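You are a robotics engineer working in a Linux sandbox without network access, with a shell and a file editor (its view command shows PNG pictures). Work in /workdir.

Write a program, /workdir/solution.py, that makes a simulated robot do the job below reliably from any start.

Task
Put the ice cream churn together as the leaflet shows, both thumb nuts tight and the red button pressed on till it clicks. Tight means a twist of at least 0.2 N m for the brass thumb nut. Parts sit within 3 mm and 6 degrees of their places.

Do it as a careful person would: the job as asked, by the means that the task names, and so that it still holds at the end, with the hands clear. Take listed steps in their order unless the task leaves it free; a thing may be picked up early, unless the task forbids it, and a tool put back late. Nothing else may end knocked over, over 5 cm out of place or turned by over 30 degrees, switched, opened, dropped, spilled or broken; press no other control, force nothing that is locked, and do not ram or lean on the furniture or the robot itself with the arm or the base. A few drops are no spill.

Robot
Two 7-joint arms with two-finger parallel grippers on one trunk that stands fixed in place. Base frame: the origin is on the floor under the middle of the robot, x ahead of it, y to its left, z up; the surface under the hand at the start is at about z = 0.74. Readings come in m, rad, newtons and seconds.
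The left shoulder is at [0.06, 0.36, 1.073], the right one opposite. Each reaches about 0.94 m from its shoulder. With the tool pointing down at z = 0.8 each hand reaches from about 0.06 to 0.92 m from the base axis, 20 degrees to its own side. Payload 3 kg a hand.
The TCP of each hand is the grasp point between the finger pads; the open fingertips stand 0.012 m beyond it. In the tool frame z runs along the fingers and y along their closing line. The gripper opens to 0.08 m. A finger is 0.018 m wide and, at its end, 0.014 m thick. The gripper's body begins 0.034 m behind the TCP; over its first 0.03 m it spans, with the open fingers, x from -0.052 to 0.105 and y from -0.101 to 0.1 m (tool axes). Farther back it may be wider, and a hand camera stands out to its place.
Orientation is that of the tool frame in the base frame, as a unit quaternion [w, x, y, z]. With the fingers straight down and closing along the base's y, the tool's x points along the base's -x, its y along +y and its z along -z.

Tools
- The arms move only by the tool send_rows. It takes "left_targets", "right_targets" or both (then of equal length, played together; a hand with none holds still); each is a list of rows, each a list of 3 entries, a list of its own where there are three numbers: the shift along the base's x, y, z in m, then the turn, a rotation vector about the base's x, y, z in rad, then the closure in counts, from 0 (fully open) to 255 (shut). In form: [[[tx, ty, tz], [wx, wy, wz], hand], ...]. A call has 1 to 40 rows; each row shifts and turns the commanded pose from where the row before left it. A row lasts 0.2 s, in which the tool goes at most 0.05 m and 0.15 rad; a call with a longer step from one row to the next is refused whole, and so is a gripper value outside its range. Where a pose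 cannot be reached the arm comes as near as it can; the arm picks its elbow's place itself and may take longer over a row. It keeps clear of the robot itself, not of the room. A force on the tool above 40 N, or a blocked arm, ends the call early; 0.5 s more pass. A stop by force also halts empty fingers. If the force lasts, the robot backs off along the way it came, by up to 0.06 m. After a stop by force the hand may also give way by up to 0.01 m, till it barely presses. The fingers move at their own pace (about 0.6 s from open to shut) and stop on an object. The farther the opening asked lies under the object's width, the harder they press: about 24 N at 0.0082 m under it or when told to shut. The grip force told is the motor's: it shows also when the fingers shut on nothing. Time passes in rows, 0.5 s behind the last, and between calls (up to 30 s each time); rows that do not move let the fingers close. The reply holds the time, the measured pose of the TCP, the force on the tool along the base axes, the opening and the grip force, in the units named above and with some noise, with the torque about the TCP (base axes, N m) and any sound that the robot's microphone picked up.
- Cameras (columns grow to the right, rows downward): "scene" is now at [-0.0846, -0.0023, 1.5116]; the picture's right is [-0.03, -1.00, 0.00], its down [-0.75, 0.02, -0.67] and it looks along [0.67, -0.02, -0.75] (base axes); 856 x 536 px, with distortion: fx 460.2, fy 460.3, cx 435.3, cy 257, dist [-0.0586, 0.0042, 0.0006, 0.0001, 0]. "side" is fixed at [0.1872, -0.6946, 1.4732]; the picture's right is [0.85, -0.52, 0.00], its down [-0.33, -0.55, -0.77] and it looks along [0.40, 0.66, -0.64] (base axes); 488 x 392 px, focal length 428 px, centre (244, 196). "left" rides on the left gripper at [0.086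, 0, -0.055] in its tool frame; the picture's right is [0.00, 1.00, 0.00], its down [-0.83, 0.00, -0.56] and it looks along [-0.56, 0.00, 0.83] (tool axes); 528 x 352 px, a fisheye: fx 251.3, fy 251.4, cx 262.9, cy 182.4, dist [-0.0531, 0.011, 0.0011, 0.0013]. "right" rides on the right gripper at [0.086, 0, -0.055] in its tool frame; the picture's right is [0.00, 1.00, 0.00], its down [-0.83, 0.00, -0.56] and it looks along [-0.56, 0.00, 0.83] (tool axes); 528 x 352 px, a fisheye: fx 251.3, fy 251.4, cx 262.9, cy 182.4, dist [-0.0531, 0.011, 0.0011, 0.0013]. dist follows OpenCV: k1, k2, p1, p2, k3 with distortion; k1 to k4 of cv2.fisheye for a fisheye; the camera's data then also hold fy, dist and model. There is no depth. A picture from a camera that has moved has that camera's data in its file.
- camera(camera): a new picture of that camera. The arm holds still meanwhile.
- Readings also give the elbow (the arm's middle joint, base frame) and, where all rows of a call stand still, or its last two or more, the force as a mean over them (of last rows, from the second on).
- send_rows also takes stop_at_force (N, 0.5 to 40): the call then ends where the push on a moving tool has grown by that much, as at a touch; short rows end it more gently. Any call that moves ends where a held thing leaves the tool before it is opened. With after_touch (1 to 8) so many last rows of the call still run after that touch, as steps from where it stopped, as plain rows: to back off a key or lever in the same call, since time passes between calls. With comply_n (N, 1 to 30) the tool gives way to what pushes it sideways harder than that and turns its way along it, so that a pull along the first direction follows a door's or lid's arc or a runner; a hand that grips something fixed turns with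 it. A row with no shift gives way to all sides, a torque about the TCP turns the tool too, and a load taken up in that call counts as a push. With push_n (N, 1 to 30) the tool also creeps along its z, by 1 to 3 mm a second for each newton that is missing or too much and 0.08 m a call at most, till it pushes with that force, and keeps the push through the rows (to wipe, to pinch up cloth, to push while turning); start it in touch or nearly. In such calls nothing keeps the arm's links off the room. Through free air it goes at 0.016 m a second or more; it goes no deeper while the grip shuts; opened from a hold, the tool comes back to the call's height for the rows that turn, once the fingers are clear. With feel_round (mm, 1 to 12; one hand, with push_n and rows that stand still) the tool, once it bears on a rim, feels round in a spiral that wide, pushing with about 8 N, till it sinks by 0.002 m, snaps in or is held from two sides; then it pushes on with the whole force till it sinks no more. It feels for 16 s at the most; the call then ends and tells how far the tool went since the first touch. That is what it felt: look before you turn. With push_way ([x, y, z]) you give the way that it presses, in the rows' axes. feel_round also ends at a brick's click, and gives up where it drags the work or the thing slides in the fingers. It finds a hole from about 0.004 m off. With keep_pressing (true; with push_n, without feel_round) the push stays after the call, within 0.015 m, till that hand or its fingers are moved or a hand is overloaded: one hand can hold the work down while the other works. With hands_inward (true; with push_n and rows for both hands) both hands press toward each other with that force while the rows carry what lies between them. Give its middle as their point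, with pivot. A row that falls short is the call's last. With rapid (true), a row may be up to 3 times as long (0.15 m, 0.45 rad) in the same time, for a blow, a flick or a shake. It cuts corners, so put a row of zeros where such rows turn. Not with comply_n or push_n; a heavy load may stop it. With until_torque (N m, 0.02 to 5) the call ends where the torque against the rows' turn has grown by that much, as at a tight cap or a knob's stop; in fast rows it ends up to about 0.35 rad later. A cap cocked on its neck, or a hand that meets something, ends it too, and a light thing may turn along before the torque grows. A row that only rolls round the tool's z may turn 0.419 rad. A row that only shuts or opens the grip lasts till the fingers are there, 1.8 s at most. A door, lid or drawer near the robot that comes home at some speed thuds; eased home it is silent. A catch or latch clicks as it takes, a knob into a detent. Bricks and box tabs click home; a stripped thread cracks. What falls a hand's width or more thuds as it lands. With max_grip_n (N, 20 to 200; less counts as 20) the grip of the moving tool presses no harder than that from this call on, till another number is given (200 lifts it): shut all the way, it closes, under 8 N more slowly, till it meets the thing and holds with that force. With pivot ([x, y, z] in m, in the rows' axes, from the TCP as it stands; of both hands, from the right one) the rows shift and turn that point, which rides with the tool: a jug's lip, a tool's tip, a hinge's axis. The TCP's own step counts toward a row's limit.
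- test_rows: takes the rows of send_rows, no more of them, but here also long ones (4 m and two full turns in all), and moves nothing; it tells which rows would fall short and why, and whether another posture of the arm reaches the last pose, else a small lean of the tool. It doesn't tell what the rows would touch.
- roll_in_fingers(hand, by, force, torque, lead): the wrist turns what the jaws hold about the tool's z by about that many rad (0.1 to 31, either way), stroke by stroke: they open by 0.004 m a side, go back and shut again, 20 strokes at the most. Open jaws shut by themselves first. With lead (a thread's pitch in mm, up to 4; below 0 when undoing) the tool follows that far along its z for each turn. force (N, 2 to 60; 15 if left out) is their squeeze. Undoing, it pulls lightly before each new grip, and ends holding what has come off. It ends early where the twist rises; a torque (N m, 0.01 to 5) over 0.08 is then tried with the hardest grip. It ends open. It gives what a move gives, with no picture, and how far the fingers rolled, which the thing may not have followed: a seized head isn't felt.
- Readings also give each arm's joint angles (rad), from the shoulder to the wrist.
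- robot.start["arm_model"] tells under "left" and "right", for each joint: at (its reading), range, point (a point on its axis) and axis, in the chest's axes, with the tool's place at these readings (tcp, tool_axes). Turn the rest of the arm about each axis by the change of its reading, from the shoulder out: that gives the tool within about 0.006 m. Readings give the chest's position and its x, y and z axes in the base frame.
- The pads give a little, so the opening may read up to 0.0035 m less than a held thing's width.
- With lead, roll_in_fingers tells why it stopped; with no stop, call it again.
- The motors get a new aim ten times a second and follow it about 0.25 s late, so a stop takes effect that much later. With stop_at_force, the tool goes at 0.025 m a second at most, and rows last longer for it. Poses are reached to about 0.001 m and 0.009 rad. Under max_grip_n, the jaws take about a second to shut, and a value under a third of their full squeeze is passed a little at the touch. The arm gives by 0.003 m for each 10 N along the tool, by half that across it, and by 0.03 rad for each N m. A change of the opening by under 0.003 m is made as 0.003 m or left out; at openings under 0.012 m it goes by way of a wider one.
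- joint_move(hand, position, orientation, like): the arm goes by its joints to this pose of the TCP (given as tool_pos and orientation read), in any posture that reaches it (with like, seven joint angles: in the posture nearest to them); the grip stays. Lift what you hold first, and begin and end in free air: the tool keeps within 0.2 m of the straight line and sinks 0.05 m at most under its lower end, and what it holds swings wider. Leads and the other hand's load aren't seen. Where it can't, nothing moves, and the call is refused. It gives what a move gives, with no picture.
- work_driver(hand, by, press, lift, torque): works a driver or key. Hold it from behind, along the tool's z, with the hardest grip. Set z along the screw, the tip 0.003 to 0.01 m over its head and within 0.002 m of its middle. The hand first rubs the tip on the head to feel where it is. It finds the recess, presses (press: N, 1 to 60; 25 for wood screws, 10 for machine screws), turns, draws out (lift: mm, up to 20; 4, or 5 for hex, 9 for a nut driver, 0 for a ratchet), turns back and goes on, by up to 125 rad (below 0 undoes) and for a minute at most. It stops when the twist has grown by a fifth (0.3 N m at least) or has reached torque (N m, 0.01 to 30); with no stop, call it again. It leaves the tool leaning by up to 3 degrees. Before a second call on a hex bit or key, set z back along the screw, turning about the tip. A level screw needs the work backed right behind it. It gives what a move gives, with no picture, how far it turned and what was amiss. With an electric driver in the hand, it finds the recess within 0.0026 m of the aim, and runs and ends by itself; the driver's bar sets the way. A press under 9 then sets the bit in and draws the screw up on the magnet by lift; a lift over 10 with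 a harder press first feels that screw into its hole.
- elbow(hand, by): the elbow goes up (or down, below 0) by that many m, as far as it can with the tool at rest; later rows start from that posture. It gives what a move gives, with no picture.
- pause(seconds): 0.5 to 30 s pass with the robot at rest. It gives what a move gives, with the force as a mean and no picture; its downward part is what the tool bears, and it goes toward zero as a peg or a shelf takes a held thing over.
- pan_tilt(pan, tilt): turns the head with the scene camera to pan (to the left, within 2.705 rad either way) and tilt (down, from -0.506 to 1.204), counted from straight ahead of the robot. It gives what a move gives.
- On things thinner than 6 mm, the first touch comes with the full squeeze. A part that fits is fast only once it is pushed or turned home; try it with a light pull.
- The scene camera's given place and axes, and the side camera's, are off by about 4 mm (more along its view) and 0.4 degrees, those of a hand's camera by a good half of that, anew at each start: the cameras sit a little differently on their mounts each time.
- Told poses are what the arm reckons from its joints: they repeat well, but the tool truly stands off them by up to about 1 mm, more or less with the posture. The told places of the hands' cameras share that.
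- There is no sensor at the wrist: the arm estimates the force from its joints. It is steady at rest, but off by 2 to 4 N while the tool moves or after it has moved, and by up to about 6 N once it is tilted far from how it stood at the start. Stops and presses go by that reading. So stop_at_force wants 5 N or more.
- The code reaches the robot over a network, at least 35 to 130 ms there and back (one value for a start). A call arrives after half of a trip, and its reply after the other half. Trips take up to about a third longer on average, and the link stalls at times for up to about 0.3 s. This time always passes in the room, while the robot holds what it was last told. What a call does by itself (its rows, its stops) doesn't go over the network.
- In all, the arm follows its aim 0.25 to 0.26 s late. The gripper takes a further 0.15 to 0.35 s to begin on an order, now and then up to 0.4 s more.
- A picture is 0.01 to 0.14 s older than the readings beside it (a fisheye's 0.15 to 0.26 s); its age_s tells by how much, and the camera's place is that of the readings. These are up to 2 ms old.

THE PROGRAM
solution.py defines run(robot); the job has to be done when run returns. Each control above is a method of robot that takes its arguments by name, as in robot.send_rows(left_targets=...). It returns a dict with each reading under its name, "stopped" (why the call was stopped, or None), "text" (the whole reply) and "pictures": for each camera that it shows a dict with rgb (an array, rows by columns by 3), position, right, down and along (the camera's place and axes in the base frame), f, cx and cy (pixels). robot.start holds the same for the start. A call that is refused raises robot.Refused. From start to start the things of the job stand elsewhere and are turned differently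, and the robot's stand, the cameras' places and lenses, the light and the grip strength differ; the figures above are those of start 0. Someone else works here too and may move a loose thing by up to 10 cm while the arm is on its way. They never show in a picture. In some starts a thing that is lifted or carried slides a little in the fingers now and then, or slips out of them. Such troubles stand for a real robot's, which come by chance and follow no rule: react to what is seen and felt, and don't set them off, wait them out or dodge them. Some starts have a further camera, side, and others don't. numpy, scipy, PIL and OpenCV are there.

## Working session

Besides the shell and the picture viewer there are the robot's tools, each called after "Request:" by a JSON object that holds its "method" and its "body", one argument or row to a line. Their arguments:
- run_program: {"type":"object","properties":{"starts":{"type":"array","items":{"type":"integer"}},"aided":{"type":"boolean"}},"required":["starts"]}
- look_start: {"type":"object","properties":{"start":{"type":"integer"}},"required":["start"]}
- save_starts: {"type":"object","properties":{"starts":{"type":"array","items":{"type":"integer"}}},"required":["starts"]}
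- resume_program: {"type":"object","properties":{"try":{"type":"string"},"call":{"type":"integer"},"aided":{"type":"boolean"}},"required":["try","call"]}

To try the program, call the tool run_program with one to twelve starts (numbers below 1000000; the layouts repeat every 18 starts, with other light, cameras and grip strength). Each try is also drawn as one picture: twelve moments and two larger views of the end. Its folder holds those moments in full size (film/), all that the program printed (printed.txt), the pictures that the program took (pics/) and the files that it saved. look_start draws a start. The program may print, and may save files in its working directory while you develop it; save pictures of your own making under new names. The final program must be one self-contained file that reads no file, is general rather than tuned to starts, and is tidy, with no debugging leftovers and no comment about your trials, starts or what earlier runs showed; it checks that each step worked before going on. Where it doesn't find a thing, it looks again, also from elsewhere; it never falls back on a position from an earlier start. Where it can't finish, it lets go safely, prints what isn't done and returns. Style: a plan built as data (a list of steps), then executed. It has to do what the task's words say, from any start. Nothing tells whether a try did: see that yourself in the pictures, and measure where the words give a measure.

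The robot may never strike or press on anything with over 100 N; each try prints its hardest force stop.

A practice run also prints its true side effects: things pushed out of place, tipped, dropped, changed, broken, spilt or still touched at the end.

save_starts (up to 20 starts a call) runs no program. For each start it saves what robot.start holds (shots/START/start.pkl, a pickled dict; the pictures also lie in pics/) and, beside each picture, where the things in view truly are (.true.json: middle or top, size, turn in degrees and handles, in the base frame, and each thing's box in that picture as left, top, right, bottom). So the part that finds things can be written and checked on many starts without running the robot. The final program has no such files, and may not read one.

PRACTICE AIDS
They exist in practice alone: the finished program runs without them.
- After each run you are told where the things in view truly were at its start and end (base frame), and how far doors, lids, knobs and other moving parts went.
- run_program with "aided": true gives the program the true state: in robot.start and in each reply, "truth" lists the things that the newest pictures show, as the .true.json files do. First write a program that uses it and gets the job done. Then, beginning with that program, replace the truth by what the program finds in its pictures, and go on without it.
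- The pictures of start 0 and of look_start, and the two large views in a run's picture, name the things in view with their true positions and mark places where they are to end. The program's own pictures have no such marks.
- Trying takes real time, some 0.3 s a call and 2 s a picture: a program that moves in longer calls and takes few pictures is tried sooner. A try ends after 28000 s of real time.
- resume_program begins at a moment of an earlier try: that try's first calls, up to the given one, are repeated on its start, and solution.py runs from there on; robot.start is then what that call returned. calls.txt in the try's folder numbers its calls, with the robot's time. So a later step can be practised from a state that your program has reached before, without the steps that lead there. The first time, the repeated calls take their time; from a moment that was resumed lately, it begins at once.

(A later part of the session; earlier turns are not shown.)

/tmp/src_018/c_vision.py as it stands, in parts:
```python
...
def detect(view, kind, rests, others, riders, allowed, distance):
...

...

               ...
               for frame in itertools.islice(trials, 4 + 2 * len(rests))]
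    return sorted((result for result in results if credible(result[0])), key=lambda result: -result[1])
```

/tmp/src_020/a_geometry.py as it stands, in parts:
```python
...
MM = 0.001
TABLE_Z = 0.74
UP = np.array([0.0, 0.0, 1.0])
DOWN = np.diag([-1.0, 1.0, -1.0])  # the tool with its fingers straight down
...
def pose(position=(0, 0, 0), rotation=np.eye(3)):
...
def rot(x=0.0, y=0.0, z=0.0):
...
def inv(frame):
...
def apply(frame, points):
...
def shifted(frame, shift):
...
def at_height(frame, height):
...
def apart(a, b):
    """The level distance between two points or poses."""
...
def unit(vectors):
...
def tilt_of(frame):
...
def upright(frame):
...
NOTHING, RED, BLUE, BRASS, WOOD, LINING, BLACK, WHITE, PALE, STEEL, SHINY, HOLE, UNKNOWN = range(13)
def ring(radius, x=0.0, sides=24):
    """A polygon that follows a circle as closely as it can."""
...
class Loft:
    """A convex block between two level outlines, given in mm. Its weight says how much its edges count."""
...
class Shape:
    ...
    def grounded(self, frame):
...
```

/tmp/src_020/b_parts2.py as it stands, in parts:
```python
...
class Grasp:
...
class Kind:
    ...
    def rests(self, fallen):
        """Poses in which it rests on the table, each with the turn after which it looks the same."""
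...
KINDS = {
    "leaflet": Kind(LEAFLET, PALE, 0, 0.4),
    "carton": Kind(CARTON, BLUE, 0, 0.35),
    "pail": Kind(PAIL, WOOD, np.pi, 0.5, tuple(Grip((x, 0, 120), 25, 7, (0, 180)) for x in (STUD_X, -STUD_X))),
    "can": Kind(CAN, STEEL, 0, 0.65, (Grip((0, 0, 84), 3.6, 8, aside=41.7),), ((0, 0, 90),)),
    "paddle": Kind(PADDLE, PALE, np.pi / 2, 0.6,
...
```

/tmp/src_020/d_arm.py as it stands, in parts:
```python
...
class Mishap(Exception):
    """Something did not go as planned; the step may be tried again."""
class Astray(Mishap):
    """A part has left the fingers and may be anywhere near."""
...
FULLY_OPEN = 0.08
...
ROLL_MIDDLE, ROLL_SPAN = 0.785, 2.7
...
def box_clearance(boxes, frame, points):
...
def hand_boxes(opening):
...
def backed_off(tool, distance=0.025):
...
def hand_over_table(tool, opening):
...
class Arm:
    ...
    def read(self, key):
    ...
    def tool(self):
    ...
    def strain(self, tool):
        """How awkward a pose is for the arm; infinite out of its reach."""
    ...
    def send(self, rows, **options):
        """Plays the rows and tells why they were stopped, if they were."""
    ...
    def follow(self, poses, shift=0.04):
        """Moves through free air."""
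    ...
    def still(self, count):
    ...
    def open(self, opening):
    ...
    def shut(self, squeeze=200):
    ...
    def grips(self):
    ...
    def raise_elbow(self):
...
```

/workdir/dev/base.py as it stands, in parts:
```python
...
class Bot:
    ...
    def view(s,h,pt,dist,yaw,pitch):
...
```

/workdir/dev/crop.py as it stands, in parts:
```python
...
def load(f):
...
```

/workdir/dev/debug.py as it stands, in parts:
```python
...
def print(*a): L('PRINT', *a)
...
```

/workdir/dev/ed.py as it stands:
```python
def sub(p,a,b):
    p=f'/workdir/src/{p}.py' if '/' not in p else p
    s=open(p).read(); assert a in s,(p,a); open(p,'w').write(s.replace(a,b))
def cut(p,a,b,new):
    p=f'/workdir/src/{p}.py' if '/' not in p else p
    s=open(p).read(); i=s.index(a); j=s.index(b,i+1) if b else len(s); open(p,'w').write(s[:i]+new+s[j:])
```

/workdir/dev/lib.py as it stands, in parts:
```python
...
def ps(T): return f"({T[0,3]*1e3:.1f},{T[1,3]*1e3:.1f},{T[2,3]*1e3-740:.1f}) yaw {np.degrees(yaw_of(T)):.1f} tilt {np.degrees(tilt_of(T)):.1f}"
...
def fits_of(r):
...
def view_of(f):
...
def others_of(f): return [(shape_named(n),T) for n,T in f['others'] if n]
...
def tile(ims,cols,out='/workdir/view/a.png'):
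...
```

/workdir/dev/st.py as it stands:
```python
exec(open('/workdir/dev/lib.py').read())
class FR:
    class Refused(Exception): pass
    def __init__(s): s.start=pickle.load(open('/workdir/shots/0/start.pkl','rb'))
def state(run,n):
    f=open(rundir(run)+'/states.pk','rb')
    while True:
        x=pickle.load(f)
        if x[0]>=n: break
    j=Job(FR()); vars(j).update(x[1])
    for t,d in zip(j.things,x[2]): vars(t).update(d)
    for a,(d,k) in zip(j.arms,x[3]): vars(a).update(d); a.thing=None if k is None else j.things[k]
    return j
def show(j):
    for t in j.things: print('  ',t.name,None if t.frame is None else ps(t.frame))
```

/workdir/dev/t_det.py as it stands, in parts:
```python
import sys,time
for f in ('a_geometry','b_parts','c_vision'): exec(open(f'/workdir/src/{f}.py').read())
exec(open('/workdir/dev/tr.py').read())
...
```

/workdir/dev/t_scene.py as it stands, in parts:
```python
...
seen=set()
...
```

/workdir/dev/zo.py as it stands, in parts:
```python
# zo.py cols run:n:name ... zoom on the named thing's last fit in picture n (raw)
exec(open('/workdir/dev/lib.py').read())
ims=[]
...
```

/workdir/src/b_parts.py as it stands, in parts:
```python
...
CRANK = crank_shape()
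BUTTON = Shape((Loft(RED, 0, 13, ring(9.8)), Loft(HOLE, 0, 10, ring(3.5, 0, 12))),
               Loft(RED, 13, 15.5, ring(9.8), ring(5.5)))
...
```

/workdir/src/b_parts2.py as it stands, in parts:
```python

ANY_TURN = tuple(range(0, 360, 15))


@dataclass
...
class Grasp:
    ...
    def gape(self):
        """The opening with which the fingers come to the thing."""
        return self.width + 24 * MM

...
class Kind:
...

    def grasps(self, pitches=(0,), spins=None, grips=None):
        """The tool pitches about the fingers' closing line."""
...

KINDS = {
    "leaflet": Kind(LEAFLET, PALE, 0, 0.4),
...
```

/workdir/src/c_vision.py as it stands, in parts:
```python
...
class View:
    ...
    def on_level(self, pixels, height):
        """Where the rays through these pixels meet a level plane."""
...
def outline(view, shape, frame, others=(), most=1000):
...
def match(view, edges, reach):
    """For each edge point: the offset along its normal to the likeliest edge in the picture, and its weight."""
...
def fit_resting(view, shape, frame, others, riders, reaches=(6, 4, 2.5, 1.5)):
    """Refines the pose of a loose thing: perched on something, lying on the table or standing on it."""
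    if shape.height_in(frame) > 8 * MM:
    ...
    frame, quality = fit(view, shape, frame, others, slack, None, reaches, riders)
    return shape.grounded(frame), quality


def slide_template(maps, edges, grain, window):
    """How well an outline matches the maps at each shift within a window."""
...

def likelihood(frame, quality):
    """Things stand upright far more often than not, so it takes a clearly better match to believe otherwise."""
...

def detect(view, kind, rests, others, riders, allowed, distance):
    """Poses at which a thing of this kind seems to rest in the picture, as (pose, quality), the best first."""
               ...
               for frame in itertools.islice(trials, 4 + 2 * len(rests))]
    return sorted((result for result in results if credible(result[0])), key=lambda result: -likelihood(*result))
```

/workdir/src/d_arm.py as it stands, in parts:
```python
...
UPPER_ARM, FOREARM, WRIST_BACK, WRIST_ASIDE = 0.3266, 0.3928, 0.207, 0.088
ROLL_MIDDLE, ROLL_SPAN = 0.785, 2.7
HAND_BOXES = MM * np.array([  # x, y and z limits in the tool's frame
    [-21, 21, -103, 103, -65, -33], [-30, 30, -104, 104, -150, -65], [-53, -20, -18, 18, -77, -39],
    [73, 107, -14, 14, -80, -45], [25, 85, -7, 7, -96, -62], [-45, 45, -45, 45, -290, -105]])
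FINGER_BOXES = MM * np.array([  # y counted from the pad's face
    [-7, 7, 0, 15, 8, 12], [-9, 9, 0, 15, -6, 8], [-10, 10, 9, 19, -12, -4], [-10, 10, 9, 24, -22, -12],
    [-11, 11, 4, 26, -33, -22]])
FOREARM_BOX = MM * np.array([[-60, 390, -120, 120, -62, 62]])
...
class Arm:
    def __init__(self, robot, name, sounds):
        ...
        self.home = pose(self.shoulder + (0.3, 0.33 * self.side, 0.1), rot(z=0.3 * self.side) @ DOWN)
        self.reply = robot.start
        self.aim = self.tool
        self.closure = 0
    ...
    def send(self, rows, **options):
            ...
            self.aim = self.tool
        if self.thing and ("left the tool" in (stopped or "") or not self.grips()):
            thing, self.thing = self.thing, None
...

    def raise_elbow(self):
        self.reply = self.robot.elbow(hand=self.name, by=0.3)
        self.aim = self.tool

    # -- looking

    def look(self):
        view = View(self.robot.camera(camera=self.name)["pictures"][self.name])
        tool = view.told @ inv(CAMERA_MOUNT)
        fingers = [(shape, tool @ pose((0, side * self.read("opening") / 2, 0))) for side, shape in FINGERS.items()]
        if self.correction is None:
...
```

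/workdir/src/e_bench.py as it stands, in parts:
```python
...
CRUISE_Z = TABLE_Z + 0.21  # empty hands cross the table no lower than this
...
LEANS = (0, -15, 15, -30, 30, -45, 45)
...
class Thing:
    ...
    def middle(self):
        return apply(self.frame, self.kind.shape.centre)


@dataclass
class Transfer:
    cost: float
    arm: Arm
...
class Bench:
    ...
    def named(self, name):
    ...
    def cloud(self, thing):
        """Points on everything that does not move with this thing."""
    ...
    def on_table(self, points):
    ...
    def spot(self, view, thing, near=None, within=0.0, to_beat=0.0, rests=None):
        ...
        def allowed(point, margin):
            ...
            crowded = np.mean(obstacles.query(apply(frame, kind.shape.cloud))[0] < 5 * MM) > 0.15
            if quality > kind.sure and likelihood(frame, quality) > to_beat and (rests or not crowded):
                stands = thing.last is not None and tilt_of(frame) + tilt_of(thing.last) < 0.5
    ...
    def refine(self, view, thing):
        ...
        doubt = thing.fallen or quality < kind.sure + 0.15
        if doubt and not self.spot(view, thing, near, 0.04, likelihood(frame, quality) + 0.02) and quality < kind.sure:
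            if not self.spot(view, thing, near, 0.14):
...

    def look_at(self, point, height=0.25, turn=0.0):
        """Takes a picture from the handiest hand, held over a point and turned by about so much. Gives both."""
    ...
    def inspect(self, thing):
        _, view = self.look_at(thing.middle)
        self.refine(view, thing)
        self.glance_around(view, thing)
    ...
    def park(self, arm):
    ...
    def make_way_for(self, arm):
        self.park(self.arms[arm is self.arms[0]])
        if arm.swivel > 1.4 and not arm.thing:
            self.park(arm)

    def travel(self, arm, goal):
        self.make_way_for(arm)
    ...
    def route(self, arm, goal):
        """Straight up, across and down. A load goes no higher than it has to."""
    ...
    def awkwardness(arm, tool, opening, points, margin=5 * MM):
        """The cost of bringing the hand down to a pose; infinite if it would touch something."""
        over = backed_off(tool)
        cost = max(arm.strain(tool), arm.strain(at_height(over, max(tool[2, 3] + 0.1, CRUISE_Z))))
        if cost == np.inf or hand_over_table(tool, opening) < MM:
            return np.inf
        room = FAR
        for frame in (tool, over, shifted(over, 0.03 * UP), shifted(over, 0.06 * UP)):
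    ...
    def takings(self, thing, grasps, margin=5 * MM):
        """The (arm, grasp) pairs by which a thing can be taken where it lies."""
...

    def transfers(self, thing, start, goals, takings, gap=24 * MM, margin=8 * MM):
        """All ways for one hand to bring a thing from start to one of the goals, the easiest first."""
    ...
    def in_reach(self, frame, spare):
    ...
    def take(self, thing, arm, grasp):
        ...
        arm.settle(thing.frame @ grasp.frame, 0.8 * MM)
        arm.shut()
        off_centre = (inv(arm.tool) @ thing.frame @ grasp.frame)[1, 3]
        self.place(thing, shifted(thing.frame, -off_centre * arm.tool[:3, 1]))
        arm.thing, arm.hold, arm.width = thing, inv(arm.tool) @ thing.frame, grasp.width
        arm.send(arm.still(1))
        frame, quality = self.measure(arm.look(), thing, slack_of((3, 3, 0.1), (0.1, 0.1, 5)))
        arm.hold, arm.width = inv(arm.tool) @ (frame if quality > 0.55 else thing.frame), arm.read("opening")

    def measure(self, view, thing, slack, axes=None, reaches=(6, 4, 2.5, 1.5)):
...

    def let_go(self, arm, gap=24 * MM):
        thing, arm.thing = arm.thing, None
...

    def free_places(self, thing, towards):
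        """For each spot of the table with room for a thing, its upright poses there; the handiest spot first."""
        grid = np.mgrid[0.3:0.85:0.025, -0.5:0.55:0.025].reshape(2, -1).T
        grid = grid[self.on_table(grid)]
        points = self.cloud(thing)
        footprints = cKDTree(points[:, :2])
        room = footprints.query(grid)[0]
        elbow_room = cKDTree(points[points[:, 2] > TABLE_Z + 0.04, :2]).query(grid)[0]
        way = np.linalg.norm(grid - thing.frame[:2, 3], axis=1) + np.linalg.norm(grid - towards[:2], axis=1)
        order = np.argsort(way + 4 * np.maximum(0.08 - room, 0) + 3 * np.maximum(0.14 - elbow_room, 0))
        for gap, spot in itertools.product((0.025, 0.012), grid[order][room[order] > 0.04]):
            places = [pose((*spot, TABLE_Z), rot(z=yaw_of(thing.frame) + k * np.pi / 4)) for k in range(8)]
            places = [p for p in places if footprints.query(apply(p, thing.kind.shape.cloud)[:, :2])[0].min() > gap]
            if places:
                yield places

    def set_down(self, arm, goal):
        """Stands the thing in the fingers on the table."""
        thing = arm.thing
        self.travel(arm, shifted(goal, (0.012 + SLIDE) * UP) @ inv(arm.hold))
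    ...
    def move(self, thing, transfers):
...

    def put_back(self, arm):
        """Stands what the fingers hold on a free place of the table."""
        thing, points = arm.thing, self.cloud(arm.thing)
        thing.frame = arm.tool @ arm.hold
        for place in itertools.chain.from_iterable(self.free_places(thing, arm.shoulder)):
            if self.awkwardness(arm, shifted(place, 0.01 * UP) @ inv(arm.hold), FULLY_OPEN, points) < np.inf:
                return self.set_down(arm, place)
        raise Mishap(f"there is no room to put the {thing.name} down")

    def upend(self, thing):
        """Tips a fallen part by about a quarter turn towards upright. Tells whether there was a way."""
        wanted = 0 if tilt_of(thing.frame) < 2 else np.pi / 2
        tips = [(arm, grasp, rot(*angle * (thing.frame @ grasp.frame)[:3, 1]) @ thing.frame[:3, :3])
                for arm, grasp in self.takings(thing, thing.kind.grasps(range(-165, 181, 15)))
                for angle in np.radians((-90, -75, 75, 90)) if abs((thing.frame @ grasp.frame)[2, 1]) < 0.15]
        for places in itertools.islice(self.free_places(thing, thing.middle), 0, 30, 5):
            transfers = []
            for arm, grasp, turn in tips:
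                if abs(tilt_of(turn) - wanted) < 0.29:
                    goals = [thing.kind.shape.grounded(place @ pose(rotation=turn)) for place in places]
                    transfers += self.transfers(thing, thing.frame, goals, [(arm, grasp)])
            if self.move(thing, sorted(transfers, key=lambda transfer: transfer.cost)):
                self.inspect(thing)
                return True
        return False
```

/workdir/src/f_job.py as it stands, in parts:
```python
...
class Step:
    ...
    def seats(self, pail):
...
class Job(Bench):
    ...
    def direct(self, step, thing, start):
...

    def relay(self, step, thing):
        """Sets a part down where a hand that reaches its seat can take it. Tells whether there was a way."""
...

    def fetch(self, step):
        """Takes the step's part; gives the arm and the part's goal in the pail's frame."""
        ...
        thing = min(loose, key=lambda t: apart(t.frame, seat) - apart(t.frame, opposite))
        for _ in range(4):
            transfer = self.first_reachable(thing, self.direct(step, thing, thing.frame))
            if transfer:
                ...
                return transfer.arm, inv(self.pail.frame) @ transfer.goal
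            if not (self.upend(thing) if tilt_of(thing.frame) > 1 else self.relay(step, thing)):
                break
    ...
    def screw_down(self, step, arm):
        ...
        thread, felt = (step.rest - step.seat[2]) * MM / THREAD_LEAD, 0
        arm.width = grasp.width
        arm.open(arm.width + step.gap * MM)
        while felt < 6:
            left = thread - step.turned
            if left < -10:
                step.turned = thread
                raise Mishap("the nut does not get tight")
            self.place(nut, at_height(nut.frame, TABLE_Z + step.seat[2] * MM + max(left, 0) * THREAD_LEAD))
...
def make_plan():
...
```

```bash
cd /workdir && cat > dev/jq.py <<'E'
# jq.py NNN : joint extremes per run
import sys,glob,re,numpy as np
for d in sorted(glob.glob(f'/workdir/runs/{sys.argv[1]}_*'),key=lambda d:int(d.split('start')[1])):
    Q=[];el=[]
    for l in open(d+'/log.txt'):
        m=re.search(r'q7=(\S+)',l)
        if m:
            Q.append(list(map(float,m[1].split(','))))
            if ' elbow ' in l: el.append(Q[-1][2])
    Q=np.array(Q); print(d.split('start')[1],'|q1|',abs(Q[:,0]).max(),'q2',Q[:,1].min(),'|q3|',abs(Q[:,2]).max(),'q4',Q[:,3].min(),Q[:,3].max(),'|q5|',abs(Q[:,4]).max(),'q6',Q[:,5].min(),'after elbow',el)
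E
python3 dev/jq.py 020;  python3 dev/jq.py 021; python3 -c "
import pickle;print(pickle.load(open('shots/0/start.pkl','rb'))['arm_model']['left']['range'])"; grep -n "left" runs/021_start1/log.txt | grep q7 | sed 's/{.*} t=[0-9.]*//; s/F\[.*q7/q/' | awk -F'q=' '{split($2,a,","); if (a[3]>1.2||a[3]<-1.2) print}' | head -8 | cut -c1-170
```

```text
0 |q1| 1.8 q2 -0.9 |q3| 2.5 q4 1.0 2.8 |q5| 0.9 q6 -0.6 after elbow [-0.5, -0.6, -0.2]
2 |q1| 1.2 q2 -0.8 |q3| 1.0 q4 1.7 2.8 |q5| 0.7 q6 0.1 after elbow [-0.5, -0.5, -0.4]
6 |q1| 1.8 q2 -1.1 |q3| 2.4 q4 1.0 2.3 |q5| 0.9 q6 0.3 after elbow [-0.4, -0.2, 0.4]
7 |q1| 0.9 q2 -0.5 |q3| 1.0 q4 0.9 2.6 |q5| 0.7 q6 0.2 after elbow [-0.2, -0.3]
8 |q1| 2.9 q2 -0.6 |q3| 2.3 q4 1.1 2.7 |q5| 1.1 q6 0.2 after elbow [-0.5, 2.3]
9 |q1| 1.3 q2 -0.7 |q3| 0.9 q4 1.4 2.7 |q5| 0.8 q6 0.1 after elbow [-0.4]
10 |q1| 0.9 q2 -0.5 |q3| 0.8 q4 1.0 2.6 |q5| 0.4 q6 0.3 after elbow [-0.5, -0.6]
11 |q1| 1.3 q2 -0.5 |q3| 1.1 q4 1.4 2.9 |q5| 0.9 q6 0.2 after elbow [-0.5, -0.5, -0.5]
12 |q1| 0.8 q2 -0.6 |q3| 0.8 q4 0.8 2.4 |q5| 0.9 q6 -0.4 after elbow [-0.5, -0.1]
15 |q1| 0.8 q2 -0.6 |q3| 1.0 q4 1.0 2.7 |q5| 0.8 q6 0.3 after elbow [-0.3]
16 |q1| 0.6 q2 -0.4 |q3| 0.5 q4 0.8 2.2 |q5| 0.2 q6 0.5 after elbow []
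17 |q1| 1.3 q2 -0.7 |q3| 0.9 q4 1.2 2.9 |q5| 0.8 q6 0.1 after elbow [-0.5, -0.1]
1 |q1| 2.8 q2 -0.6 |q3| 2.3 q4 0.4 2.8 |q5| 1.9 q6 0.2 after elbow [-0.6, -0.6, -0.6, 0.5, 2.2, 2.3, 2.3, 2.3]
3 |q1| 1.9 q2 -0.9 |q3| 1.8 q4 0.9 2.8 |q5| 2.0 q6 -0.4 after elbow [-0.5, -0.5, -0.5, -0.6]
4 |q1| 2.9 q2 -1.7 |q3| 2.5 q4 0.8 3.0 |q5| 2.6 q6 -0.0 after elbow [2.2, 2.2, 2.3, 2.3, 2.3, 2.3, 2.3, 2.3, 0.6]
5 |q1| 2.9 q2 -1.0 |q3| 2.8 q4 0.8 2.4 |q5| 2.5 q6 -0.1 after elbow [2.3, 2.2, 2.2, 2.2, 2.2, 2.3, 2.2, 2.3, 2.3, 2.3, 2.3, 2.2, 2.2, 2.2, 2.2, 2.2, 2.2, 2.2, 2.2, 2.2, 2.2, 2.2, 2.2, 2.2, 2.2, 2.3, 2.3, 2.3, 2.3, 2.3, 2.3, 2.3, 2.3, 2.3, 2.3, 2.3, 2.3, 2.3, 2.3, 2.3, 2.3, 2.3, 2.3, 2.3, 2.3, 2.3, 2.3, 2.3, 2.3, -2.8, 2.3, -2.8, 2.3, -2.6, 2.3, -2.6, -2.5, 2.3, -2.7, 2.3, -2.7, -2.7, 2.2, -2.7, -2.7, 2.2, -2.7, 2.2, 2.2, -2.7, -2.7, 2.3, -2.7, -2.7, 0.5, -2.7, -2.7, -2.7, -2.7, -2.7, 2.2, -2.7]
6 |q1| 2.9 q2 -0.5 |q3| 2.3 q4 0.8 2.4 |q5| 2.5 q6 0.4 after elbow [0.1, 2.3, 2.3, 2.3, 2.3, 2.3, 2.3, 2.3, 2.2, 2.3, 2.3, 2.3, 2.3, 2.3]
8 |q1| 1.8 q2 -0.8 |q3| 1.3 q4 0.4 2.9 |q5| 1.5 q6 -0.2 after elbow [-0.3, -0.3, -0.4, 0.6, 0.6]
10 |q1| 2.9 q2 -1.4 |q3| 2.5 q4 0.9 2.8 |q5| 2.5 q6 0.3 after elbow [2.2, 2.3, 2.3, 2.2, 2.2, 2.3, 2.3, 2.2, 2.3, 2.3, 2.3, 2.3, 2.3, 2.3, 2.2, 2.2, 2.3, 2.3, 2.3, 2.3, 0.5, 2.3, 2.3, 2.3, 2.3, 2.3, 2.3, 0.5, 2.3, 2.3, 2.3, 2.3, 2.3, 2.3, 0.3, 2.3, 2.3, 2.3, 2.3, 2.3, 2.3, 0.4, 2.3, 2.3, 2.3, 2.3, 2.3, 2.3, 2.3, 0.2]
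11 |q1| 2.9 q2 -1.1 |q3| 2.5 q4 0.5 2.9 |q5| 2.6 q6 0.1 after elbow [-0.5, 0.5, -0.6, 2.2, 2.3, 2.3, 2.3, 2.2, 2.2, 2.2, 2.3, 2.3, 2.3, 2.3, 2.3, 2.3, 2.3, 2.3, 2.2, 2.3, 2.2, 2.2, 2.2, 2.3, 2.3, -0.5, 2.3, 2.3, 2.3, 2.3, 2.2, 2.3, 2.2, 2.2, 2.2, 2.3, 2.3, 2.3, 2.3, 2.3, 2.3, 2.3, 2.3, 2.2, 2.2, 2.2, 2.3, 2.3, 2.3, 2.3, 2.3, 2.3, 2.3, 2.3, 2.2, 2.2, 2.2, 2.3, 2.3, 2.3, 2.3, 2.3, 2.3, 2.3, 2.3, 2.2, 2.2, 2.2, 2.3, 2.3, 2.3, 2.2, 2.3, 2.3, 2.3, 2.3, 2.3, 2.3, 2.3, 2.3, 2.3, 2.2, 2.3, 2.3, 2.3, 2.2, 2.3, 2.2, 2.3, 2.3, 2.3, 2.3, 2.3, 2.3, 2.3, 2.3, 2.3, 2.3, 2.3, 2.3, 2.3, 2.3, 2.3, 2.3, 2.3, 2.2, 2.3, 2.2, 2.3, 2.2, 2.2, 2.2, 2.3, 2.2, 2.3, 2.2, 2.2, 2.2, 2.2, 2.2, 2.2, 2.2, 2.2, 2.2, 2.3, 2.2, 2.3, 2.2, 2.2, 2.2]
[[-2.86234, 2.86234], [-1.72788, 1.72788], [-2.86234, 2.86234], [0.10472, 3.03687], [-2.86234, 2.86234], [-0.57596, 3.12414], [-3.64774, 2.07694]]
573:#306    (535.8,336.4,191.1) q=-1.4,0.7,1.3,2.3,0.2,1.0,-1.5 
574:#307  trace>look_at>travel  (567.1,304.5,279.6) q=-1.8,0.1,2.0,2.3,-0.2,0.9,-1.0 
575:#308  travel>_o>open  (567.0,304.5,279.7) q=-1.8,0.1,2.0,2.3,-0.2,0.9,-1.0 
579:#310  first_reachable>make_way_for>park  (360.2,689.2,432.9) q=-2.6,0.9,2.2,2.1,-0.7,1.6,0.1 
580:#311 elbow make_way_for>park>raise_elbow  (360.4,688.8,432.7) q=-2.8,0.7,2.2,2.2,-0.5,1.5,-0.1 left hand out of reach, approached as far as the arm can: row 1
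582:#313 elbow make_way_for>park>raise_elbow  (360.7,688.8,432.9) q=-2.8,0.6,2.3,2.2,-0.5,1.4,-0.1 left hand out of reach, approached as far as the arm can: row 1
601:#325 elbow make_way_for>park>raise_elbow  (360.5,688.9,432.8) q=-2.8,0.6,2.3,2.2,-0.5,1.4,-0.1 left hand out of reach, approached as far as the arm can: row 1
617:#332 elbow withdraw>park>raise_elbow  (360.3,689.0,432.7) q=-2.8,0.7,2.3,2.2,-0.5,1.4,-0.1 left hand out of reach, approached as far as the arm can: row 1
```

```bash
cd /workdir && python3 - <<'E'
exec(open('/workdir/dev/ed.py').read())
cut('b_parts2','    def grasps(self','KINDS = {','''    def grasps(self, pitches=(0,), spins=None, grips=None, rest=pose(TABLE_Z * UP)):
        """Grasps on a thing that rests so. The tool pitches about the fingers' closing line, which is level."""
        up, grasps = rest[2, :3], []
        for pitch, grip in itertools.product(np.radians(pitches), self.grips[:grips]):
            for aside, spin in itertools.product({grip.aside, -grip.aside}, np.radians(spins or grip.spins)):
                frame = pose((grip.middle + grip.standoff * up) * MM, rot(z=spin) @ rot(y=pitch) @ DOWN)
                frame, width = frame @ pose((0, aside * MM, 0)), grip.width * MM
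                lift = max(1.5 * MM - hand_over_table(rest @ frame, width + GAPE), 0)
                frame = shifted(frame, lift * up)
                if abs(up @ frame[:3, 1]) < 0.15 and lift < 7 * MM and \\
                        box_clearance(hand_boxes(width + 6 * MM), frame, self.shape.cloud) > 0:
                    grasps.append(Grasp(frame, width))
        return grasps


''')
sub('b_parts2','''        return self.width + 24 * MM''','''        return self.width + GAPE''')
sub('b_parts2','''ANY_TURN = tuple(range(0, 360, 15))
''','''ANY_TURN = tuple(range(0, 360, 15))
GAPE = 24 * MM
''')
sub('d_arm','''    [-7, 7, 0, 15, 8, 12], [-9, 9, 0, 15, -6, 8], [-10, 10, 9, 19, -12, -4], [-10, 10, 9, 24, -22, -12],
    [-11, 11, 4, 26, -33, -22]])''','''    [-9, 9, 0, 15, -6, 12.5], [-10, 10, 9, 19, -12, -4], [-10, 10, 9, 24, -22, -12], [-11, 11, 4, 26, -33, -22]])''')
sub('d_arm','''    def raise_elbow(self):
        self.reply = self.robot.elbow(hand=self.name, by=0.3)
        self.aim = self.tool
''','''    def raise_elbow(self):
        self.reply = self.robot.elbow(hand=self.name, by=0.3)
        self.aim = self.tool

    def unwind(self):
        """Takes up the plain posture again, with the tool staying where it is."""
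        self.reply = self.robot.joint_move(hand=self.name, position=self.read("tool_pos"),
                                           orientation=self.read("orientation"), like=PLAIN_POSTURE)
        self.aim = self.tool
''')
sub('d_arm','''ROLL_MIDDLE, ROLL_SPAN = 0.785, 2.7
''','''ROLL_MIDDLE, ROLL_SPAN = 0.785, 2.7
PLAIN_POSTURE = [0, 0, 0, 1.9, 0, 1.2, 0]
''')
sub('d_arm','''        self.reply = robot.start
''','''        self.ready = pose(self.shoulder + (0.56, 0, 0.08), DOWN)  # here the upper arm stands upright
        self.reply = robot.start
''')
sub('d_arm','''        if self.thing and ("left the tool" in (stopped or "") or not self.grips()):''','''        if self.thing and ("left the tool" in (stopped or "") or self.read("opening") < 0.2 * self.width):''')
sub('e_bench','''        if arm.swivel > 1.4 and not arm.thing:
            self.park(arm)
''','''        if arm.swivel > 1.4 and not arm.thing:
            arm.follow(self.route(arm, arm.ready), 0.048)
            arm.unwind()
''')
sub('e_bench','''        _, view = self.look_at(thing.middle)
''','''        _, view = self.look_at(thing.middle, 0.04 + 1.6 * thing.kind.shape.radius)
''')
sub('e_bench','''    def look_at(self, point, height=0.25, turn=0.0):''','''    def look_at(self, point, height, turn=0.0):''')
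sub('e_bench','''        over = backed_off(tool)
        cost = max(arm.strain(tool), arm.strain(at_height(over, max(tool[2, 3] + 0.1, CRUISE_Z))))
        if cost == np.inf or hand_over_table(tool, opening) < MM:
            return np.inf
''','''        if hand_over_table(tool, opening) < 0.5 * MM:
            return np.inf
        over = backed_off(tool)
        cost = max(arm.strain(tool), arm.strain(at_height(over, max(tool[2, 3] + 0.1, CRUISE_Z))))
        if cost == np.inf:
            return np.inf
''')
sub('e_bench','gap=24 * MM, margin','gap=GAPE, margin')
sub('e_bench','def let_go(self, arm, gap=24 * MM)','def let_go(self, arm, gap=GAPE)')
sub('e_bench','''        arm.shut()
        off_centre''','''        arm.width = grasp.width
        arm.shut()
        arm.send(arm.still(1))
        if not arm.grips():
            arm.open(FULLY_OPEN)
            raise Astray(thing, "did not come between the fingers")
        off_centre''')
sub('e_bench','''        arm.thing, arm.hold, arm.width = thing, inv(arm.tool) @ thing.frame, grasp.width
        arm.send(arm.still(1))
''','')
sub('e_bench','''        arm.hold, arm.width = inv(arm.tool) @ (frame if quality > 0.55 else thing.frame), arm.read("opening")
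''','''        arm.thing, arm.width = thing, arm.read("opening")
        arm.hold = inv(arm.tool) @ (frame if quality > 0.55 else thing.frame)
''')
sub('e_bench','''        return apply(self.frame, self.kind.shape.centre)
''','''        return apply(self.frame, self.kind.shape.centre)

    @property
    def toppled(self):
        return tilt_of(self.frame) > 1
''')
cut('e_bench','    def free_places','    def set_down','''    def free_places(self, thing, towards):
        """For each spot of the table with room for a thing as it lies, its poses there; the handiest spot first."""
        shape, points = thing.kind.shape, self.cloud(thing)
        grid = np.mgrid[0.3:0.85:0.025, -0.5:0.55:0.025].reshape(2, -1).T
        grid = grid[self.on_table(grid)]
        footprints = cKDTree(points[:, :2])
        room = footprints.query(grid)[0]
        elbow_room = cKDTree(points[points[:, 2] > TABLE_Z + 0.04, :2]).query(grid)[0]
        way = np.linalg.norm(grid - thing.middle[:2], axis=1) + np.linalg.norm(grid - towards[:2], axis=1)
        order = np.argsort(way + 4 * np.maximum(0.08 - room, 0) + 3 * np.maximum(0.14 - elbow_room, 0))
        lie = (thing.frame if thing.toppled else upright(thing.frame))[:3, :3]
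        rest = shape.grounded(pose(-lie @ shape.centre, lie))
        for gap, spot in itertools.product((0.025, 0.012), grid[order][room[order] > 0.04]):
            places = [pose((*spot, 0), rot(z=k * np.pi / 4)) @ rest for k in range(8)]
            places = [place for place in places if footprints.query(apply(place, shape.cloud)[:, :2])[0].min() > gap]
            if places:
                yield places

''')
cut('e_bench','    def put_back',None,'''    def put_back(self, arm):
        """Stands what the fingers hold on a free place of the table."""
        thing, points = arm.thing, self.cloud(arm.thing)
        thing.frame = arm.tool @ arm.hold
        for places in self.free_places(thing, arm.shoulder):
            costs = [self.awkwardness(arm, shifted(p, 0.01 * UP) @ inv(arm.hold), FULLY_OPEN, points) for p in places]
            if min(costs) < np.inf and arm in self.in_reach(places[0], 0.03):
                return self.set_down(arm, places[np.argmin(costs)])
        raise Mishap(f"there is no room to put the {thing.name} down")

    def relay(self, thing, takings, towards, receivers, onward):
        """Sets a part down where one of the receivers can go on with it. Tells whether there was a way.

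        onward gives the transfers that are possible from a pose."""
        hands = {arm for arm, _ in takings}, receivers
        spots = (places for places in self.free_places(thing, towards)
                 if all(arms & self.in_reach(places[0], 0.03) for arms in hands))
        for places in itertools.islice(spots, 0, 24, 3):
            transfers = self.transfers(thing, thing.frame, places, takings)
            best = {id(transfer.goal): transfer for transfer in reversed(transfers)}.values()
            ways = [(t, onward(t.goal)) for t in (best if thing.toppled or thing.kind.period > 1 else transfers[:1])]
            ranked = sorted(((t.cost + then[0].cost, t) for t, then in ways if then), key=lambda pair: pair[0])
            if self.move(thing, [transfer for _, transfer in ranked]):
                return True
        return False

    def tips(self, thing, grasps, start, places):
        """All ways to tip a toppled part by about a quarter turn towards upright, on its way to one of the places."""
        shape, wanted, found = thing.kind.shape, 0 if tilt_of(start) < 2 else np.pi / 2, []
        for grasp, angle in itertools.product(grasps, np.radians((-90, -75, 75, 90))):
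            tip = pose(shape.centre, rot(*angle * grasp.frame[:3, 1])) @ pose(-shape.centre)
            if abs(tilt_of(start @ tip) - wanted) < 0.33:
                goals = [shifted(shape.grounded(place @ tip), 3 * MM * UP) for place in places]
                found += self.transfers(thing, start, goals, itertools.product(self.arms, [grasp]))
        return sorted(found, key=lambda transfer: transfer.cost)

    def upend(self, thing):
        """Tips a toppled part towards upright, or else brings it where that can be done. Tells whether either went."""
        grasps = thing.kind.grasps(range(-165, 181, 15), rest=thing.frame)
        inward = thing.middle * (0.5, 1, 1)
        return any(self.move(thing, self.tips(thing, grasps, thing.frame, places))
                   for places in itertools.islice(self.free_places(thing, inward), 0, 30, 5)) or \\
            self.relay(thing, list(self.takings(thing, grasps)), inward, set(self.arms),
                       lambda start: self.tips(thing, grasps, start, [start]))
''')
cut('f_job','    def relay(self','    def fetch','''    def bring_nearer(self, step, thing):
        """Sets a part down where a hand that reaches its seat can take it. Tells whether there was a way."""
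        seat = step.seats(self.pail.frame)[0]
        return self.relay(thing, list(self.takings(thing, thing.kind.grasps(LEANS))), seat[:3, 3],
                          self.in_reach(seat, 0.008), lambda start: self.direct(step, thing, start))

''')
sub('f_job','''self.upend(thing) if tilt_of(thing.frame) > 1 else self.relay(step, thing)''','''self.upend(thing) if thing.toppled else self.bring_nearer(step, thing)''')
sub('f_job','''        for _ in range(4):
            transfer =''','''        for _ in range(5):
            if thing.fallen:
                self.inspect(thing)
            transfer =''')
cut('c_vision','def likelihood','def detect','')
sub('c_vision','''key=lambda result: -likelihood(*result))''','''key=lambda result: -result[1])''')
sub('e_bench','''if quality > kind.sure and likelihood(frame, quality) > to_beat and (rests''','''if quality > max(kind.sure, to_beat) and (rests''')
sub('e_bench','''likelihood(frame, quality) + 0.02)''','''quality + 0.02)''')
sub('b_parts','''Loft(HOLE, 0, 10, ring(3.5, 0, 12))''','''Loft(HOLE, 0, 10, ring(3.3, 0, 12), weight=3)''')
E
sed -n '/^def detect/,$p' src/c_vision.py
```

```text
def detect(view, kind, rests, others, riders, allowed, distance):
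    """Poses at which a thing of this kind seems to rest in the picture, as (pose, quality), the best first."""
    shape = kind.shape
    landmarks = [(shape, np.eye(4)), *(rider for rider in riders if rider[0].radius > 0.1)]
    scale = view.focal[0] / distance
    grain = max(1.0, shape.radius * scale / 40)
    window = int(view.focal[0] / grain / 16) + 1
    maps = view.maps(grain)
    presence = cv2.blur(np.tensordot(LOOKS[kind.colour], maps[:5], 1), (3, 3)) + (kind.colour in (STEEL, PALE))
    presence = cv2.dilate(presence, np.ones((2 * window + 5,) * 2))
    maps = np.pad(maps, ((0, 0), (window + 2, window + 4), (window + 2, window + 4)))
    cells = np.argwhere(presence[window::2 * window, window::2 * window] > 0.5)[:, ::-1]
    cells = (2 * cells + 1) * window * grain
    trials = []
    for rest, period in rests:
        anchor = apply(rest, shape.cloud.mean(0))
        spread = np.linalg.norm((apply(rest, shape.corners) - anchor)[:, :2], axis=1).max()
        turns = max(1, int(period * max(spread * scale / grain / 5, 3)))
        for cell, spot in zip(cells, view.on_level(cells, anchor[2])):
            if not allowed(spot, 1.5 * window * grain / scale):
                continue
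            found = []
            for yaw in np.arange(turns) * period / turns:
                frame = pose(spot, rot(z=yaw)) @ shifted(rest, -anchor)
                outlines = [outline(view, mark, frame @ seat, most=160) for mark, seat in landmarks]
                if len(outlines[0].points) > 12 and outlines[0].seen > 0.4:
                    score = sum(slide_template(maps, edges, grain, window) for edges in outlines)
                    _, best, _, shift = cv2.minMaxLoc(score)
                    pixel = cell + grain * (np.array(shift) - window)
                    found.append((best, shifted(frame, view.on_level(pixel, anchor[2]) - spot)))
            trials += sorted(found, key=lambda trial: -trial[0])[:2]

    def credible(frame):
        return allowed(frame[:3, 3], 0) and outline(view, shape, frame, others, most=160).seen > 0.5

    trials = filter(credible, (frame for _, frame in sorted(trials, key=lambda trial: -trial[0])))
    results = [fit_resting(view, shape, frame, others, riders, (4 * grain, 2 * grain, 2, 1.5))
               for frame in itertools.islice(trials, 4 + 2 * len(rests))]
    return sorted((result for result in results if credible(result[0])), key=lambda result: -result[1])
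```

```bash
cd /workdir && python3 - <<'E'
exec(open('/workdir/dev/ed.py').read())
cut('c_vision','''    trials = []
    for rest, period in rests:''',None,'''
    def trials(rest, period):
        """For each cell of the picture, the two best scores and poses of the thing's outline."""
        anchor = apply(rest, shape.cloud.mean(0))
        spread = np.linalg.norm((apply(rest, shape.corners) - anchor)[:, :2], axis=1).max()
        turns = max(1, int(period * max(spread * scale / grain / 5, 3)))
        for cell, spot in zip(cells, view.on_level(cells, anchor[2])):
            found = []
            for yaw in np.arange(turns) * period / turns if allowed(spot, 1.5 * window * grain / scale) else ():
                frame = pose(spot, rot(z=yaw)) @ shifted(rest, -anchor)
                outlines = [outline(view, mark, frame @ seat, most=160) for mark, seat in landmarks]
                if len(outlines[0].points) > 12 and outlines[0].seen > 0.4:
                    _, score, _, shift = cv2.minMaxLoc(sum(slide_template(maps, o, grain, window) for o in outlines))
                    pixel = cell + grain * (np.array(shift) - window)
                    found.append((score, shifted(frame, view.on_level(pixel, anchor[2]) - spot)))
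            yield from sorted(found, key=lambda trial: -trial[0])[:2]

    def credible(frame):
        return allowed(frame[:3, 3], 0) and outline(view, shape, frame, others, most=160).seen > 0.5

    results = []
    for rest in rests:
        frames = filter(credible, (frame for _, frame in sorted(trials(*rest), key=lambda trial: -trial[0])))
        results += [fit_resting(view, shape, frame, others, riders, (4 * grain, 2 * grain, 2, 1.5))
                    for frame in itertools.islice(frames, 3 if results else 6)]
    return sorted((result for result in results if credible(result[0])), key=lambda result: -result[1])
''')
E
cat > dev/t_lie.py <<'E'
# t_lie.py run ... : rest class from close views, with all rests allowed, against truth
exec(open('/workdir/dev/lib.py').read())
import re
for d in sorted(sum((glob.glob(f'/workdir/runs/{a}') for a in sys.argv[1:]),[])):
    run=os.path.basename(d); n=0; T=[]; tools={}
    for l in open(d+'/log.txt'):
        m=re.match(r'#(\d+)',l); n=int(m[1]) if m else n
        m=re.search(r'TRUE (\w+) \((\S+),(\S+)\) z (\S+) yaw \S+ tilt (\S+)',l)
        if m: T.append((n,m[1],np.array([float(m[2]),float(m[3])])/1e3,float(m[5])))
    out=[]; seen=set()
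    for f in fits_of(run):
        if f['who']=='refine' and f['name'] in ('nut','button') and f['cam'][2,3]<.92:
            k=KINDS[f['name']]; mid=apply(f['before'],k.shape.centre)
            t=[t for t in T if t[0]<=f['n'] and t[1]==f['name'] and apart(t[2],mid)<.012]
            if not t: continue
            key=(t[-1][0],f['name'],round(f['cam'][2,3],2))
            if key in seen: continue
            seen.add(key); v=view_of(f)
            r=detect(v,k,k.rests(True),others_of(f),[],lambda p,m:apart(p,mid)<.02+m,np.linalg.norm(v.eye-mid))
            q=[max([q for F,q in r if round(tilt_of(F)/1.57)==c]+[0]) for c in range(3)]; c=round(t[-1][3]/90)
            out.append(f"{f['name'][0]}{f['n']}[{c}]{q[c]:.2f}/{max(q[:c]+q[c+1:]):.2f}".replace('0.','.')+('!!' if np.argmax(q)!=c else ''))
    print(run,' '.join(out),flush=True)
E
python3 dev/t_lie.py '021_*' > /tmp/a.txt & python3 dev/t_lie.py '020_start1?' 020_start0 020_start2 > /tmp/b.txt; wait; cat /tmp/a.txt /tmp/b.txt
```

```text
021_start1 n117[0].91/.70 n120[0].94/.68 n135[2].66/.49 b153[0].90/.56 b168[0]1.00/.77 b171[0]1.00/.77 b187[0]1.00/.73 b190[0]1.00/.77
021_start10 n73[0].97/.79 n76[0].95/.71 n92[0].96/.72 n95[0].95/.67 b119[0].97/.70 b134[0].96/.75 b137[0].93/.77 b159[1].93/.49 b162[1].89/.40 b180[0].96/.74 b183[0].95/.71 b197[0]1.00/.75 b200[0].96/.78
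021_start11 n100[0].94/.93 n103[0].86/.70 b383[0].99/.76 b386[0].98/.77 b408[1].87/.44
021_start3 n174[0].91/.67 n177[0].89/.69 b210[0].00/.00 b213[0]1.00/.70 b216[0].97/.76 b231[2].98/.84 b234[2].98/.69 b248[2].99/.92 b251[2].99/.88
021_start4 n210[0].91/.73 n213[0].96/.74 b246[0].95/.73 b249[0]1.00/.72 b265[2].92/.83 b268[2].93/.84
021_start5 n151[0].86/.73 n154[0].82/.64 n172[0].75/.68 b192[0].99/.73 b195[0].99/.73 b213[1]1.00/.56 b216[1].87/.52 b238[0]1.00/.77 b241[0]1.00/.75
021_start6 n70[0].83/.71 n73[0].84/.63 n89[2].94/.51 b100[0].97/.76 b103[0]1.00/.74 b118[2].98/.85 b121[2].97/.78
021_start8 n122[0].85/.64 n137[0].97/.81 n140[0].97/.53 b156[0].00/.00 b159[0]1.00/.80 b162[0].98/.75 b178[2].99/.73 b183[2].95/.75
020_start0 n108[0].90/.67 n111[0].83/.60 n127[0].95/.70 n130[0].92/.68 n309[0].87/.73 n312[0].82/.70 b452[0].90/.76 b455[0].93/.67 b471[0]1.00/.76 b474[0].99/.77
020_start10 n131[0].85/.69 n134[0].84/.65 n150[0].96/.72 n153[0].96/.65 b431[0].99/.76 b434[0]1.00/.76
020_start11 n112[0].95/.74 n115[0].92/.49 n129[0].97/.78 n132[0].94/.66 n270[0].74/.76!! n273[0].88/.68 b415[0].99/.72 b418[0].99/.74
020_start12 n173[0].97/.74 n176[0].98/.73 n293[0].77/.74 n296[0].83/.73 b457[0].95/.75 b460[0].96/.57 b475[0].98/.79 b478[0]1.00/.73
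020_start15 n111[0].91/.68 n114[0].92/.65 n130[0].97/.80 n133[0].99/.75 b410[0].98/.71 b413[0].95/.70
020_start16 
020_start17 n130[0].94/.64 n133[0].90/.52 n150[0].81/.74 n153[0].82/.67 n279[0].85/.71 n282[0].78/.70 b420[0]1.00/.79 b423[0]1.00/.82
020_start2 n107[0].91/.69 n110[0].95/.61 b362[0]1.00/.78 b365[0].99/.80
```

```bash
cd /workdir && python3 - <<'E'
exec(open('/workdir/dev/ed.py').read())
sub('c_vision','''    return shape.grounded(frame), quality
''','''    return shape.grounded(frame), quality - 0.05 * (tilt_of(frame) > 1)
''')
sub('c_vision','''perched on something, lying on the table or standing on it."""''','''perched on something, lying on the table or, most likely, standing on it."""''')
E
cat > /tmp/t.py <<'E'
exec(open('/workdir/dev/st.py').read())
import time
steps={s.part:s for s in make_plan()}
for a in sys.argv[1:]:
    s,n,name=a.split(':'); j=state(f'021_start{s}',int(n))
    th=[t for t in j.named(name) if t.fallen][0]; t0=time.process_time(); out=[ps(th.frame)]
    def mv(t,tr):
        if tr:
            x=tr[0]; out.append(f'-{x.arm.name[0]} {np.degrees(np.pi-tilt_of(t.frame@x.grasp.frame)):.0f}/{np.degrees(np.pi-tilt_of(x.goal@x.grasp.frame)):.0f}-> '+ps(x.goal)); F=x.goal
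            if tilt_of(F)<.5: F=upright(F)
            elif abs(tilt_of(F)-tilt_of(t.frame))>.5: ax=unit(np.cross(UP,F[:3,2])); F=pose(F[:3,3],rot(*ax*(np.pi/2-tilt_of(F)))@F[:3,:3])
            t.frame=t.kind.shape.grounded(F)
        return bool(tr)
    j.move=mv
    for k in range(4):
        if j.direct(steps[name],th,th.frame): out.append('OK'); break
        if not (j.upend(th) if th.toppled else j.bring_nearer(steps[name],th)): out.append('FAIL'); break
    print(a,*out,'%.0fs'%(time.process_time()-t0),flush=True)
E
python3 /tmp/t.py 1:104:paddle 4:48:crank 5:62:crank 5:131:paddle 6:26:crank 11:31:crank 8:44:crank > /tmp/a.txt 2>&1 & python3 /tmp/t.py 6:56:paddle 10:60:paddle 3:198:nut 11:412:button 6:89:nut 8:179:button 5:440:can 1:221:lid 5:320:bridge 10:29:crank > /tmp/b.txt 2>&1; wait; cat /tmp/a.txt /tmp/b.txt
```

```text
1:104:paddle (754.1,350.2,29.0) yaw 21.7 tilt 90.3 FAIL 3s
4:48:crank (836.7,78.0,15.9) yaw -80.0 tilt 87.8 FAIL 2s
5:62:crank (562.6,-116.5,15.0) yaw -170.3 tilt 86.4 -r 42/34-> (547.7,-196.2,11.1) yaw 144.7 tilt 12.8 -r 0/0-> (496.6,-179.8,0.0) yaw 9.7 tilt 0.0 OK 4s
5:131:paddle (665.2,138.9,29.1) yaw 48.6 tilt 90.3 -l 1/1-> (669.5,181.1,29.1) yaw 3.6 tilt 90.3 -l 15/60-> (672.9,121.4,10.7) yaw 47.8 tilt 15.3 OK 2s
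6:26:crank (624.7,-5.2,13.5) yaw -110.9 tilt 86.9 -r 27/48-> (556.8,-45.2,9.6) yaw -110.9 tilt 12.7 OK 0s
11:31:crank (477.1,-192.4,12.9) yaw 71.2 tilt 87.0 -r 42/33-> (375.2,-167.1,8.1) yaw 26.2 tilt 12.4 OK 0s
8:44:crank (793.7,-64.7,19.3) yaw -168.1 tilt 156.9 -l 38/38-> (571.3,-82.6,15.9) yaw 167.3 tilt 82.7 -r 45/31-> (513.6,-117.2,6.6) yaw 130.3 tilt 16.2 OK 1s
6:56:paddle (892.1,248.0,29.1) yaw -18.0 tilt 90.4 FAIL 2s
10:60:paddle (613.3,418.9,39.5) yaw 6.1 tilt 99.2 FAIL 2s
3:198:nut (892.7,79.7,15.3) yaw -11.1 tilt 179.5 FAIL 3s
11:412:button (368.9,-137.0,9.7) yaw 150.7 tilt 84.7 -r 5/5-> (382.4,-122.9,9.7) yaw -74.3 tilt 84.7 -l 55/20-> (373.8,-124.4,4.6) yaw 60.7 tilt 9.7 OK 3s
6:89:nut (679.6,-181.7,15.5) yaw 5.8 tilt 178.5 -r 29/46-> (574.2,-167.7,19.9) yaw 5.8 tilt 104.0 -r 45/30-> (573.0,-175.1,4.8) yaw 96.1 tilt 15.0 OK 4s
8:179:button (483.5,29.4,15.7) yaw 0.7 tilt 178.2 -r 28/47-> (493.5,-3.8,15.5) yaw 113.1 tilt 103.2 FAIL 16s
5:440:can (898.8,155.0,43.2) yaw -123.7 tilt 90.3 -l 45/30-> (710.3,294.4,14.3) yaw -123.7 tilt 15.3 OK 0s
1:221:lid (721.9,463.3,28.6) yaw 0.8 tilt 178.4 FAIL 23s
5:320:bridge (802.7,-364.6,26.0) yaw 66.8 tilt 178.1 FAIL 2s
10:29:crank (572.7,151.8,0.0) yaw -178.7 tilt 0.0 FAIL 1s
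```

```bash
cd /workdir && cat > /tmp/t2.py <<'E'
exec(open('/workdir/dev/st.py').read())
ims=[]
for a in sys.argv[1:]:
    s,n,name=a.split(':'); j=state(f'021_start{s}',int(n))
    th=[t for t in j.named(name) if t.fallen][0]
    G=th.kind.grasps(range(-165,181,15),rest=th.frame); tk=list(j.takings(th,G))
    P=list(j.free_places(th,th.middle*(.5,1,1)))
    print(a,len(G),'takings',[(x.name[0],int(np.degrees(np.pi-tilt_of(th.frame@g.frame)))) for x,g in tk],'spots',len(P),[len(j.transfers(th,th.frame,p,tk)) for p in P[:24:3]],[sum(bool(j.tips(th,G,q,[q])) for q in p) for p in P[::6]])
    im=np.full((400,450,3),255,np.uint8); px=lambda p:np.int32(np.c_[225-p[:,1]*350,450-p[:,0]*350])
    for t in j.things:
        if t.frame is not None:
            for q in px(apply(t.frame,t.kind.shape.cloud)): cv2.circle(im,tuple(q.tolist()),0,(0,0,255) if t is th else (0,0,0))
    cv2.polylines(im,[cv2.convexHull(px(np.array(j.table)))],True,(255,0,0))
    for k,p in enumerate(P): cv2.circle(im,tuple(px(apply(p[0],th.kind.shape.centre)[None])[0].tolist()),2 if k<24 else 1,(0,160,0),-1)
    ims.append(im)
tile(ims,3)
E
python3 /tmp/t2.py 1:104:paddle 4:48:crank 6:56:paddle 10:60:paddle 3:198:nut 10:29:crank
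```

```text
1:104:paddle 9 takings [] spots 202 [0, 0, 0, 0, 0, 0, 0, 0] [4, 0, 1, 2, 1, 1, 2, 1, 0, 0, 0, 1, 1, 2, 0, 3, 1, 0, 1, 2, 0, 0, 2, 2, 0, 0, 0, 0, 1, 0, 0, 2, 0, 0]
4:48:crank 6 takings [] spots 233 [0, 0, 0, 0, 0, 0, 0, 0] [0, 0, 1, 0, 1, 0, 0, 0, 0, 0, 0, 0, 0, 1, 0, 0, 2, 0, 0, 0, 0, 1, 0, 1, 0, 0, 0, 0, 0, 0, 0, 0, 1, 0, 0, 3, 0, 0, 0]
6:56:paddle 9 takings [] spots 108 [0, 0, 0, 0, 0, 0, 0, 0] [0, 1, 1, 4, 2, 5, 5, 0, 0, 1, 1, 1, 4, 2, 5, 6, 1, 3]
10:60:paddle 8 takings [] spots 121 [0, 0, 0, 0, 0, 0, 0, 0] [0, 1, 2, 0, 0, 0, 0, 0, 0, 0, 1, 1, 1, 1, 0, 0, 0, 1, 0, 0, 0]
3:198:nut 144 takings [] spots 150 [0, 0, 0, 0, 0, 0, 0, 0] [0, 0, 0, 8, 0, 8, 0, 0, 0, 0, 0, 0, 0, 0, 0, 0, 0, 0, 0, 0, 0, 0, 0, 0, 0]
10:29:crank 193 takings [] spots 145 [0, 0, 0, 0, 0, 0, 0, 0] [0, 0, 0, 0, 0, 0, 0, 0, 0, 0, 0, 0, 0, 0, 0, 0, 0, 0, 0, 0, 0, 0, 0, 0, 0]
```

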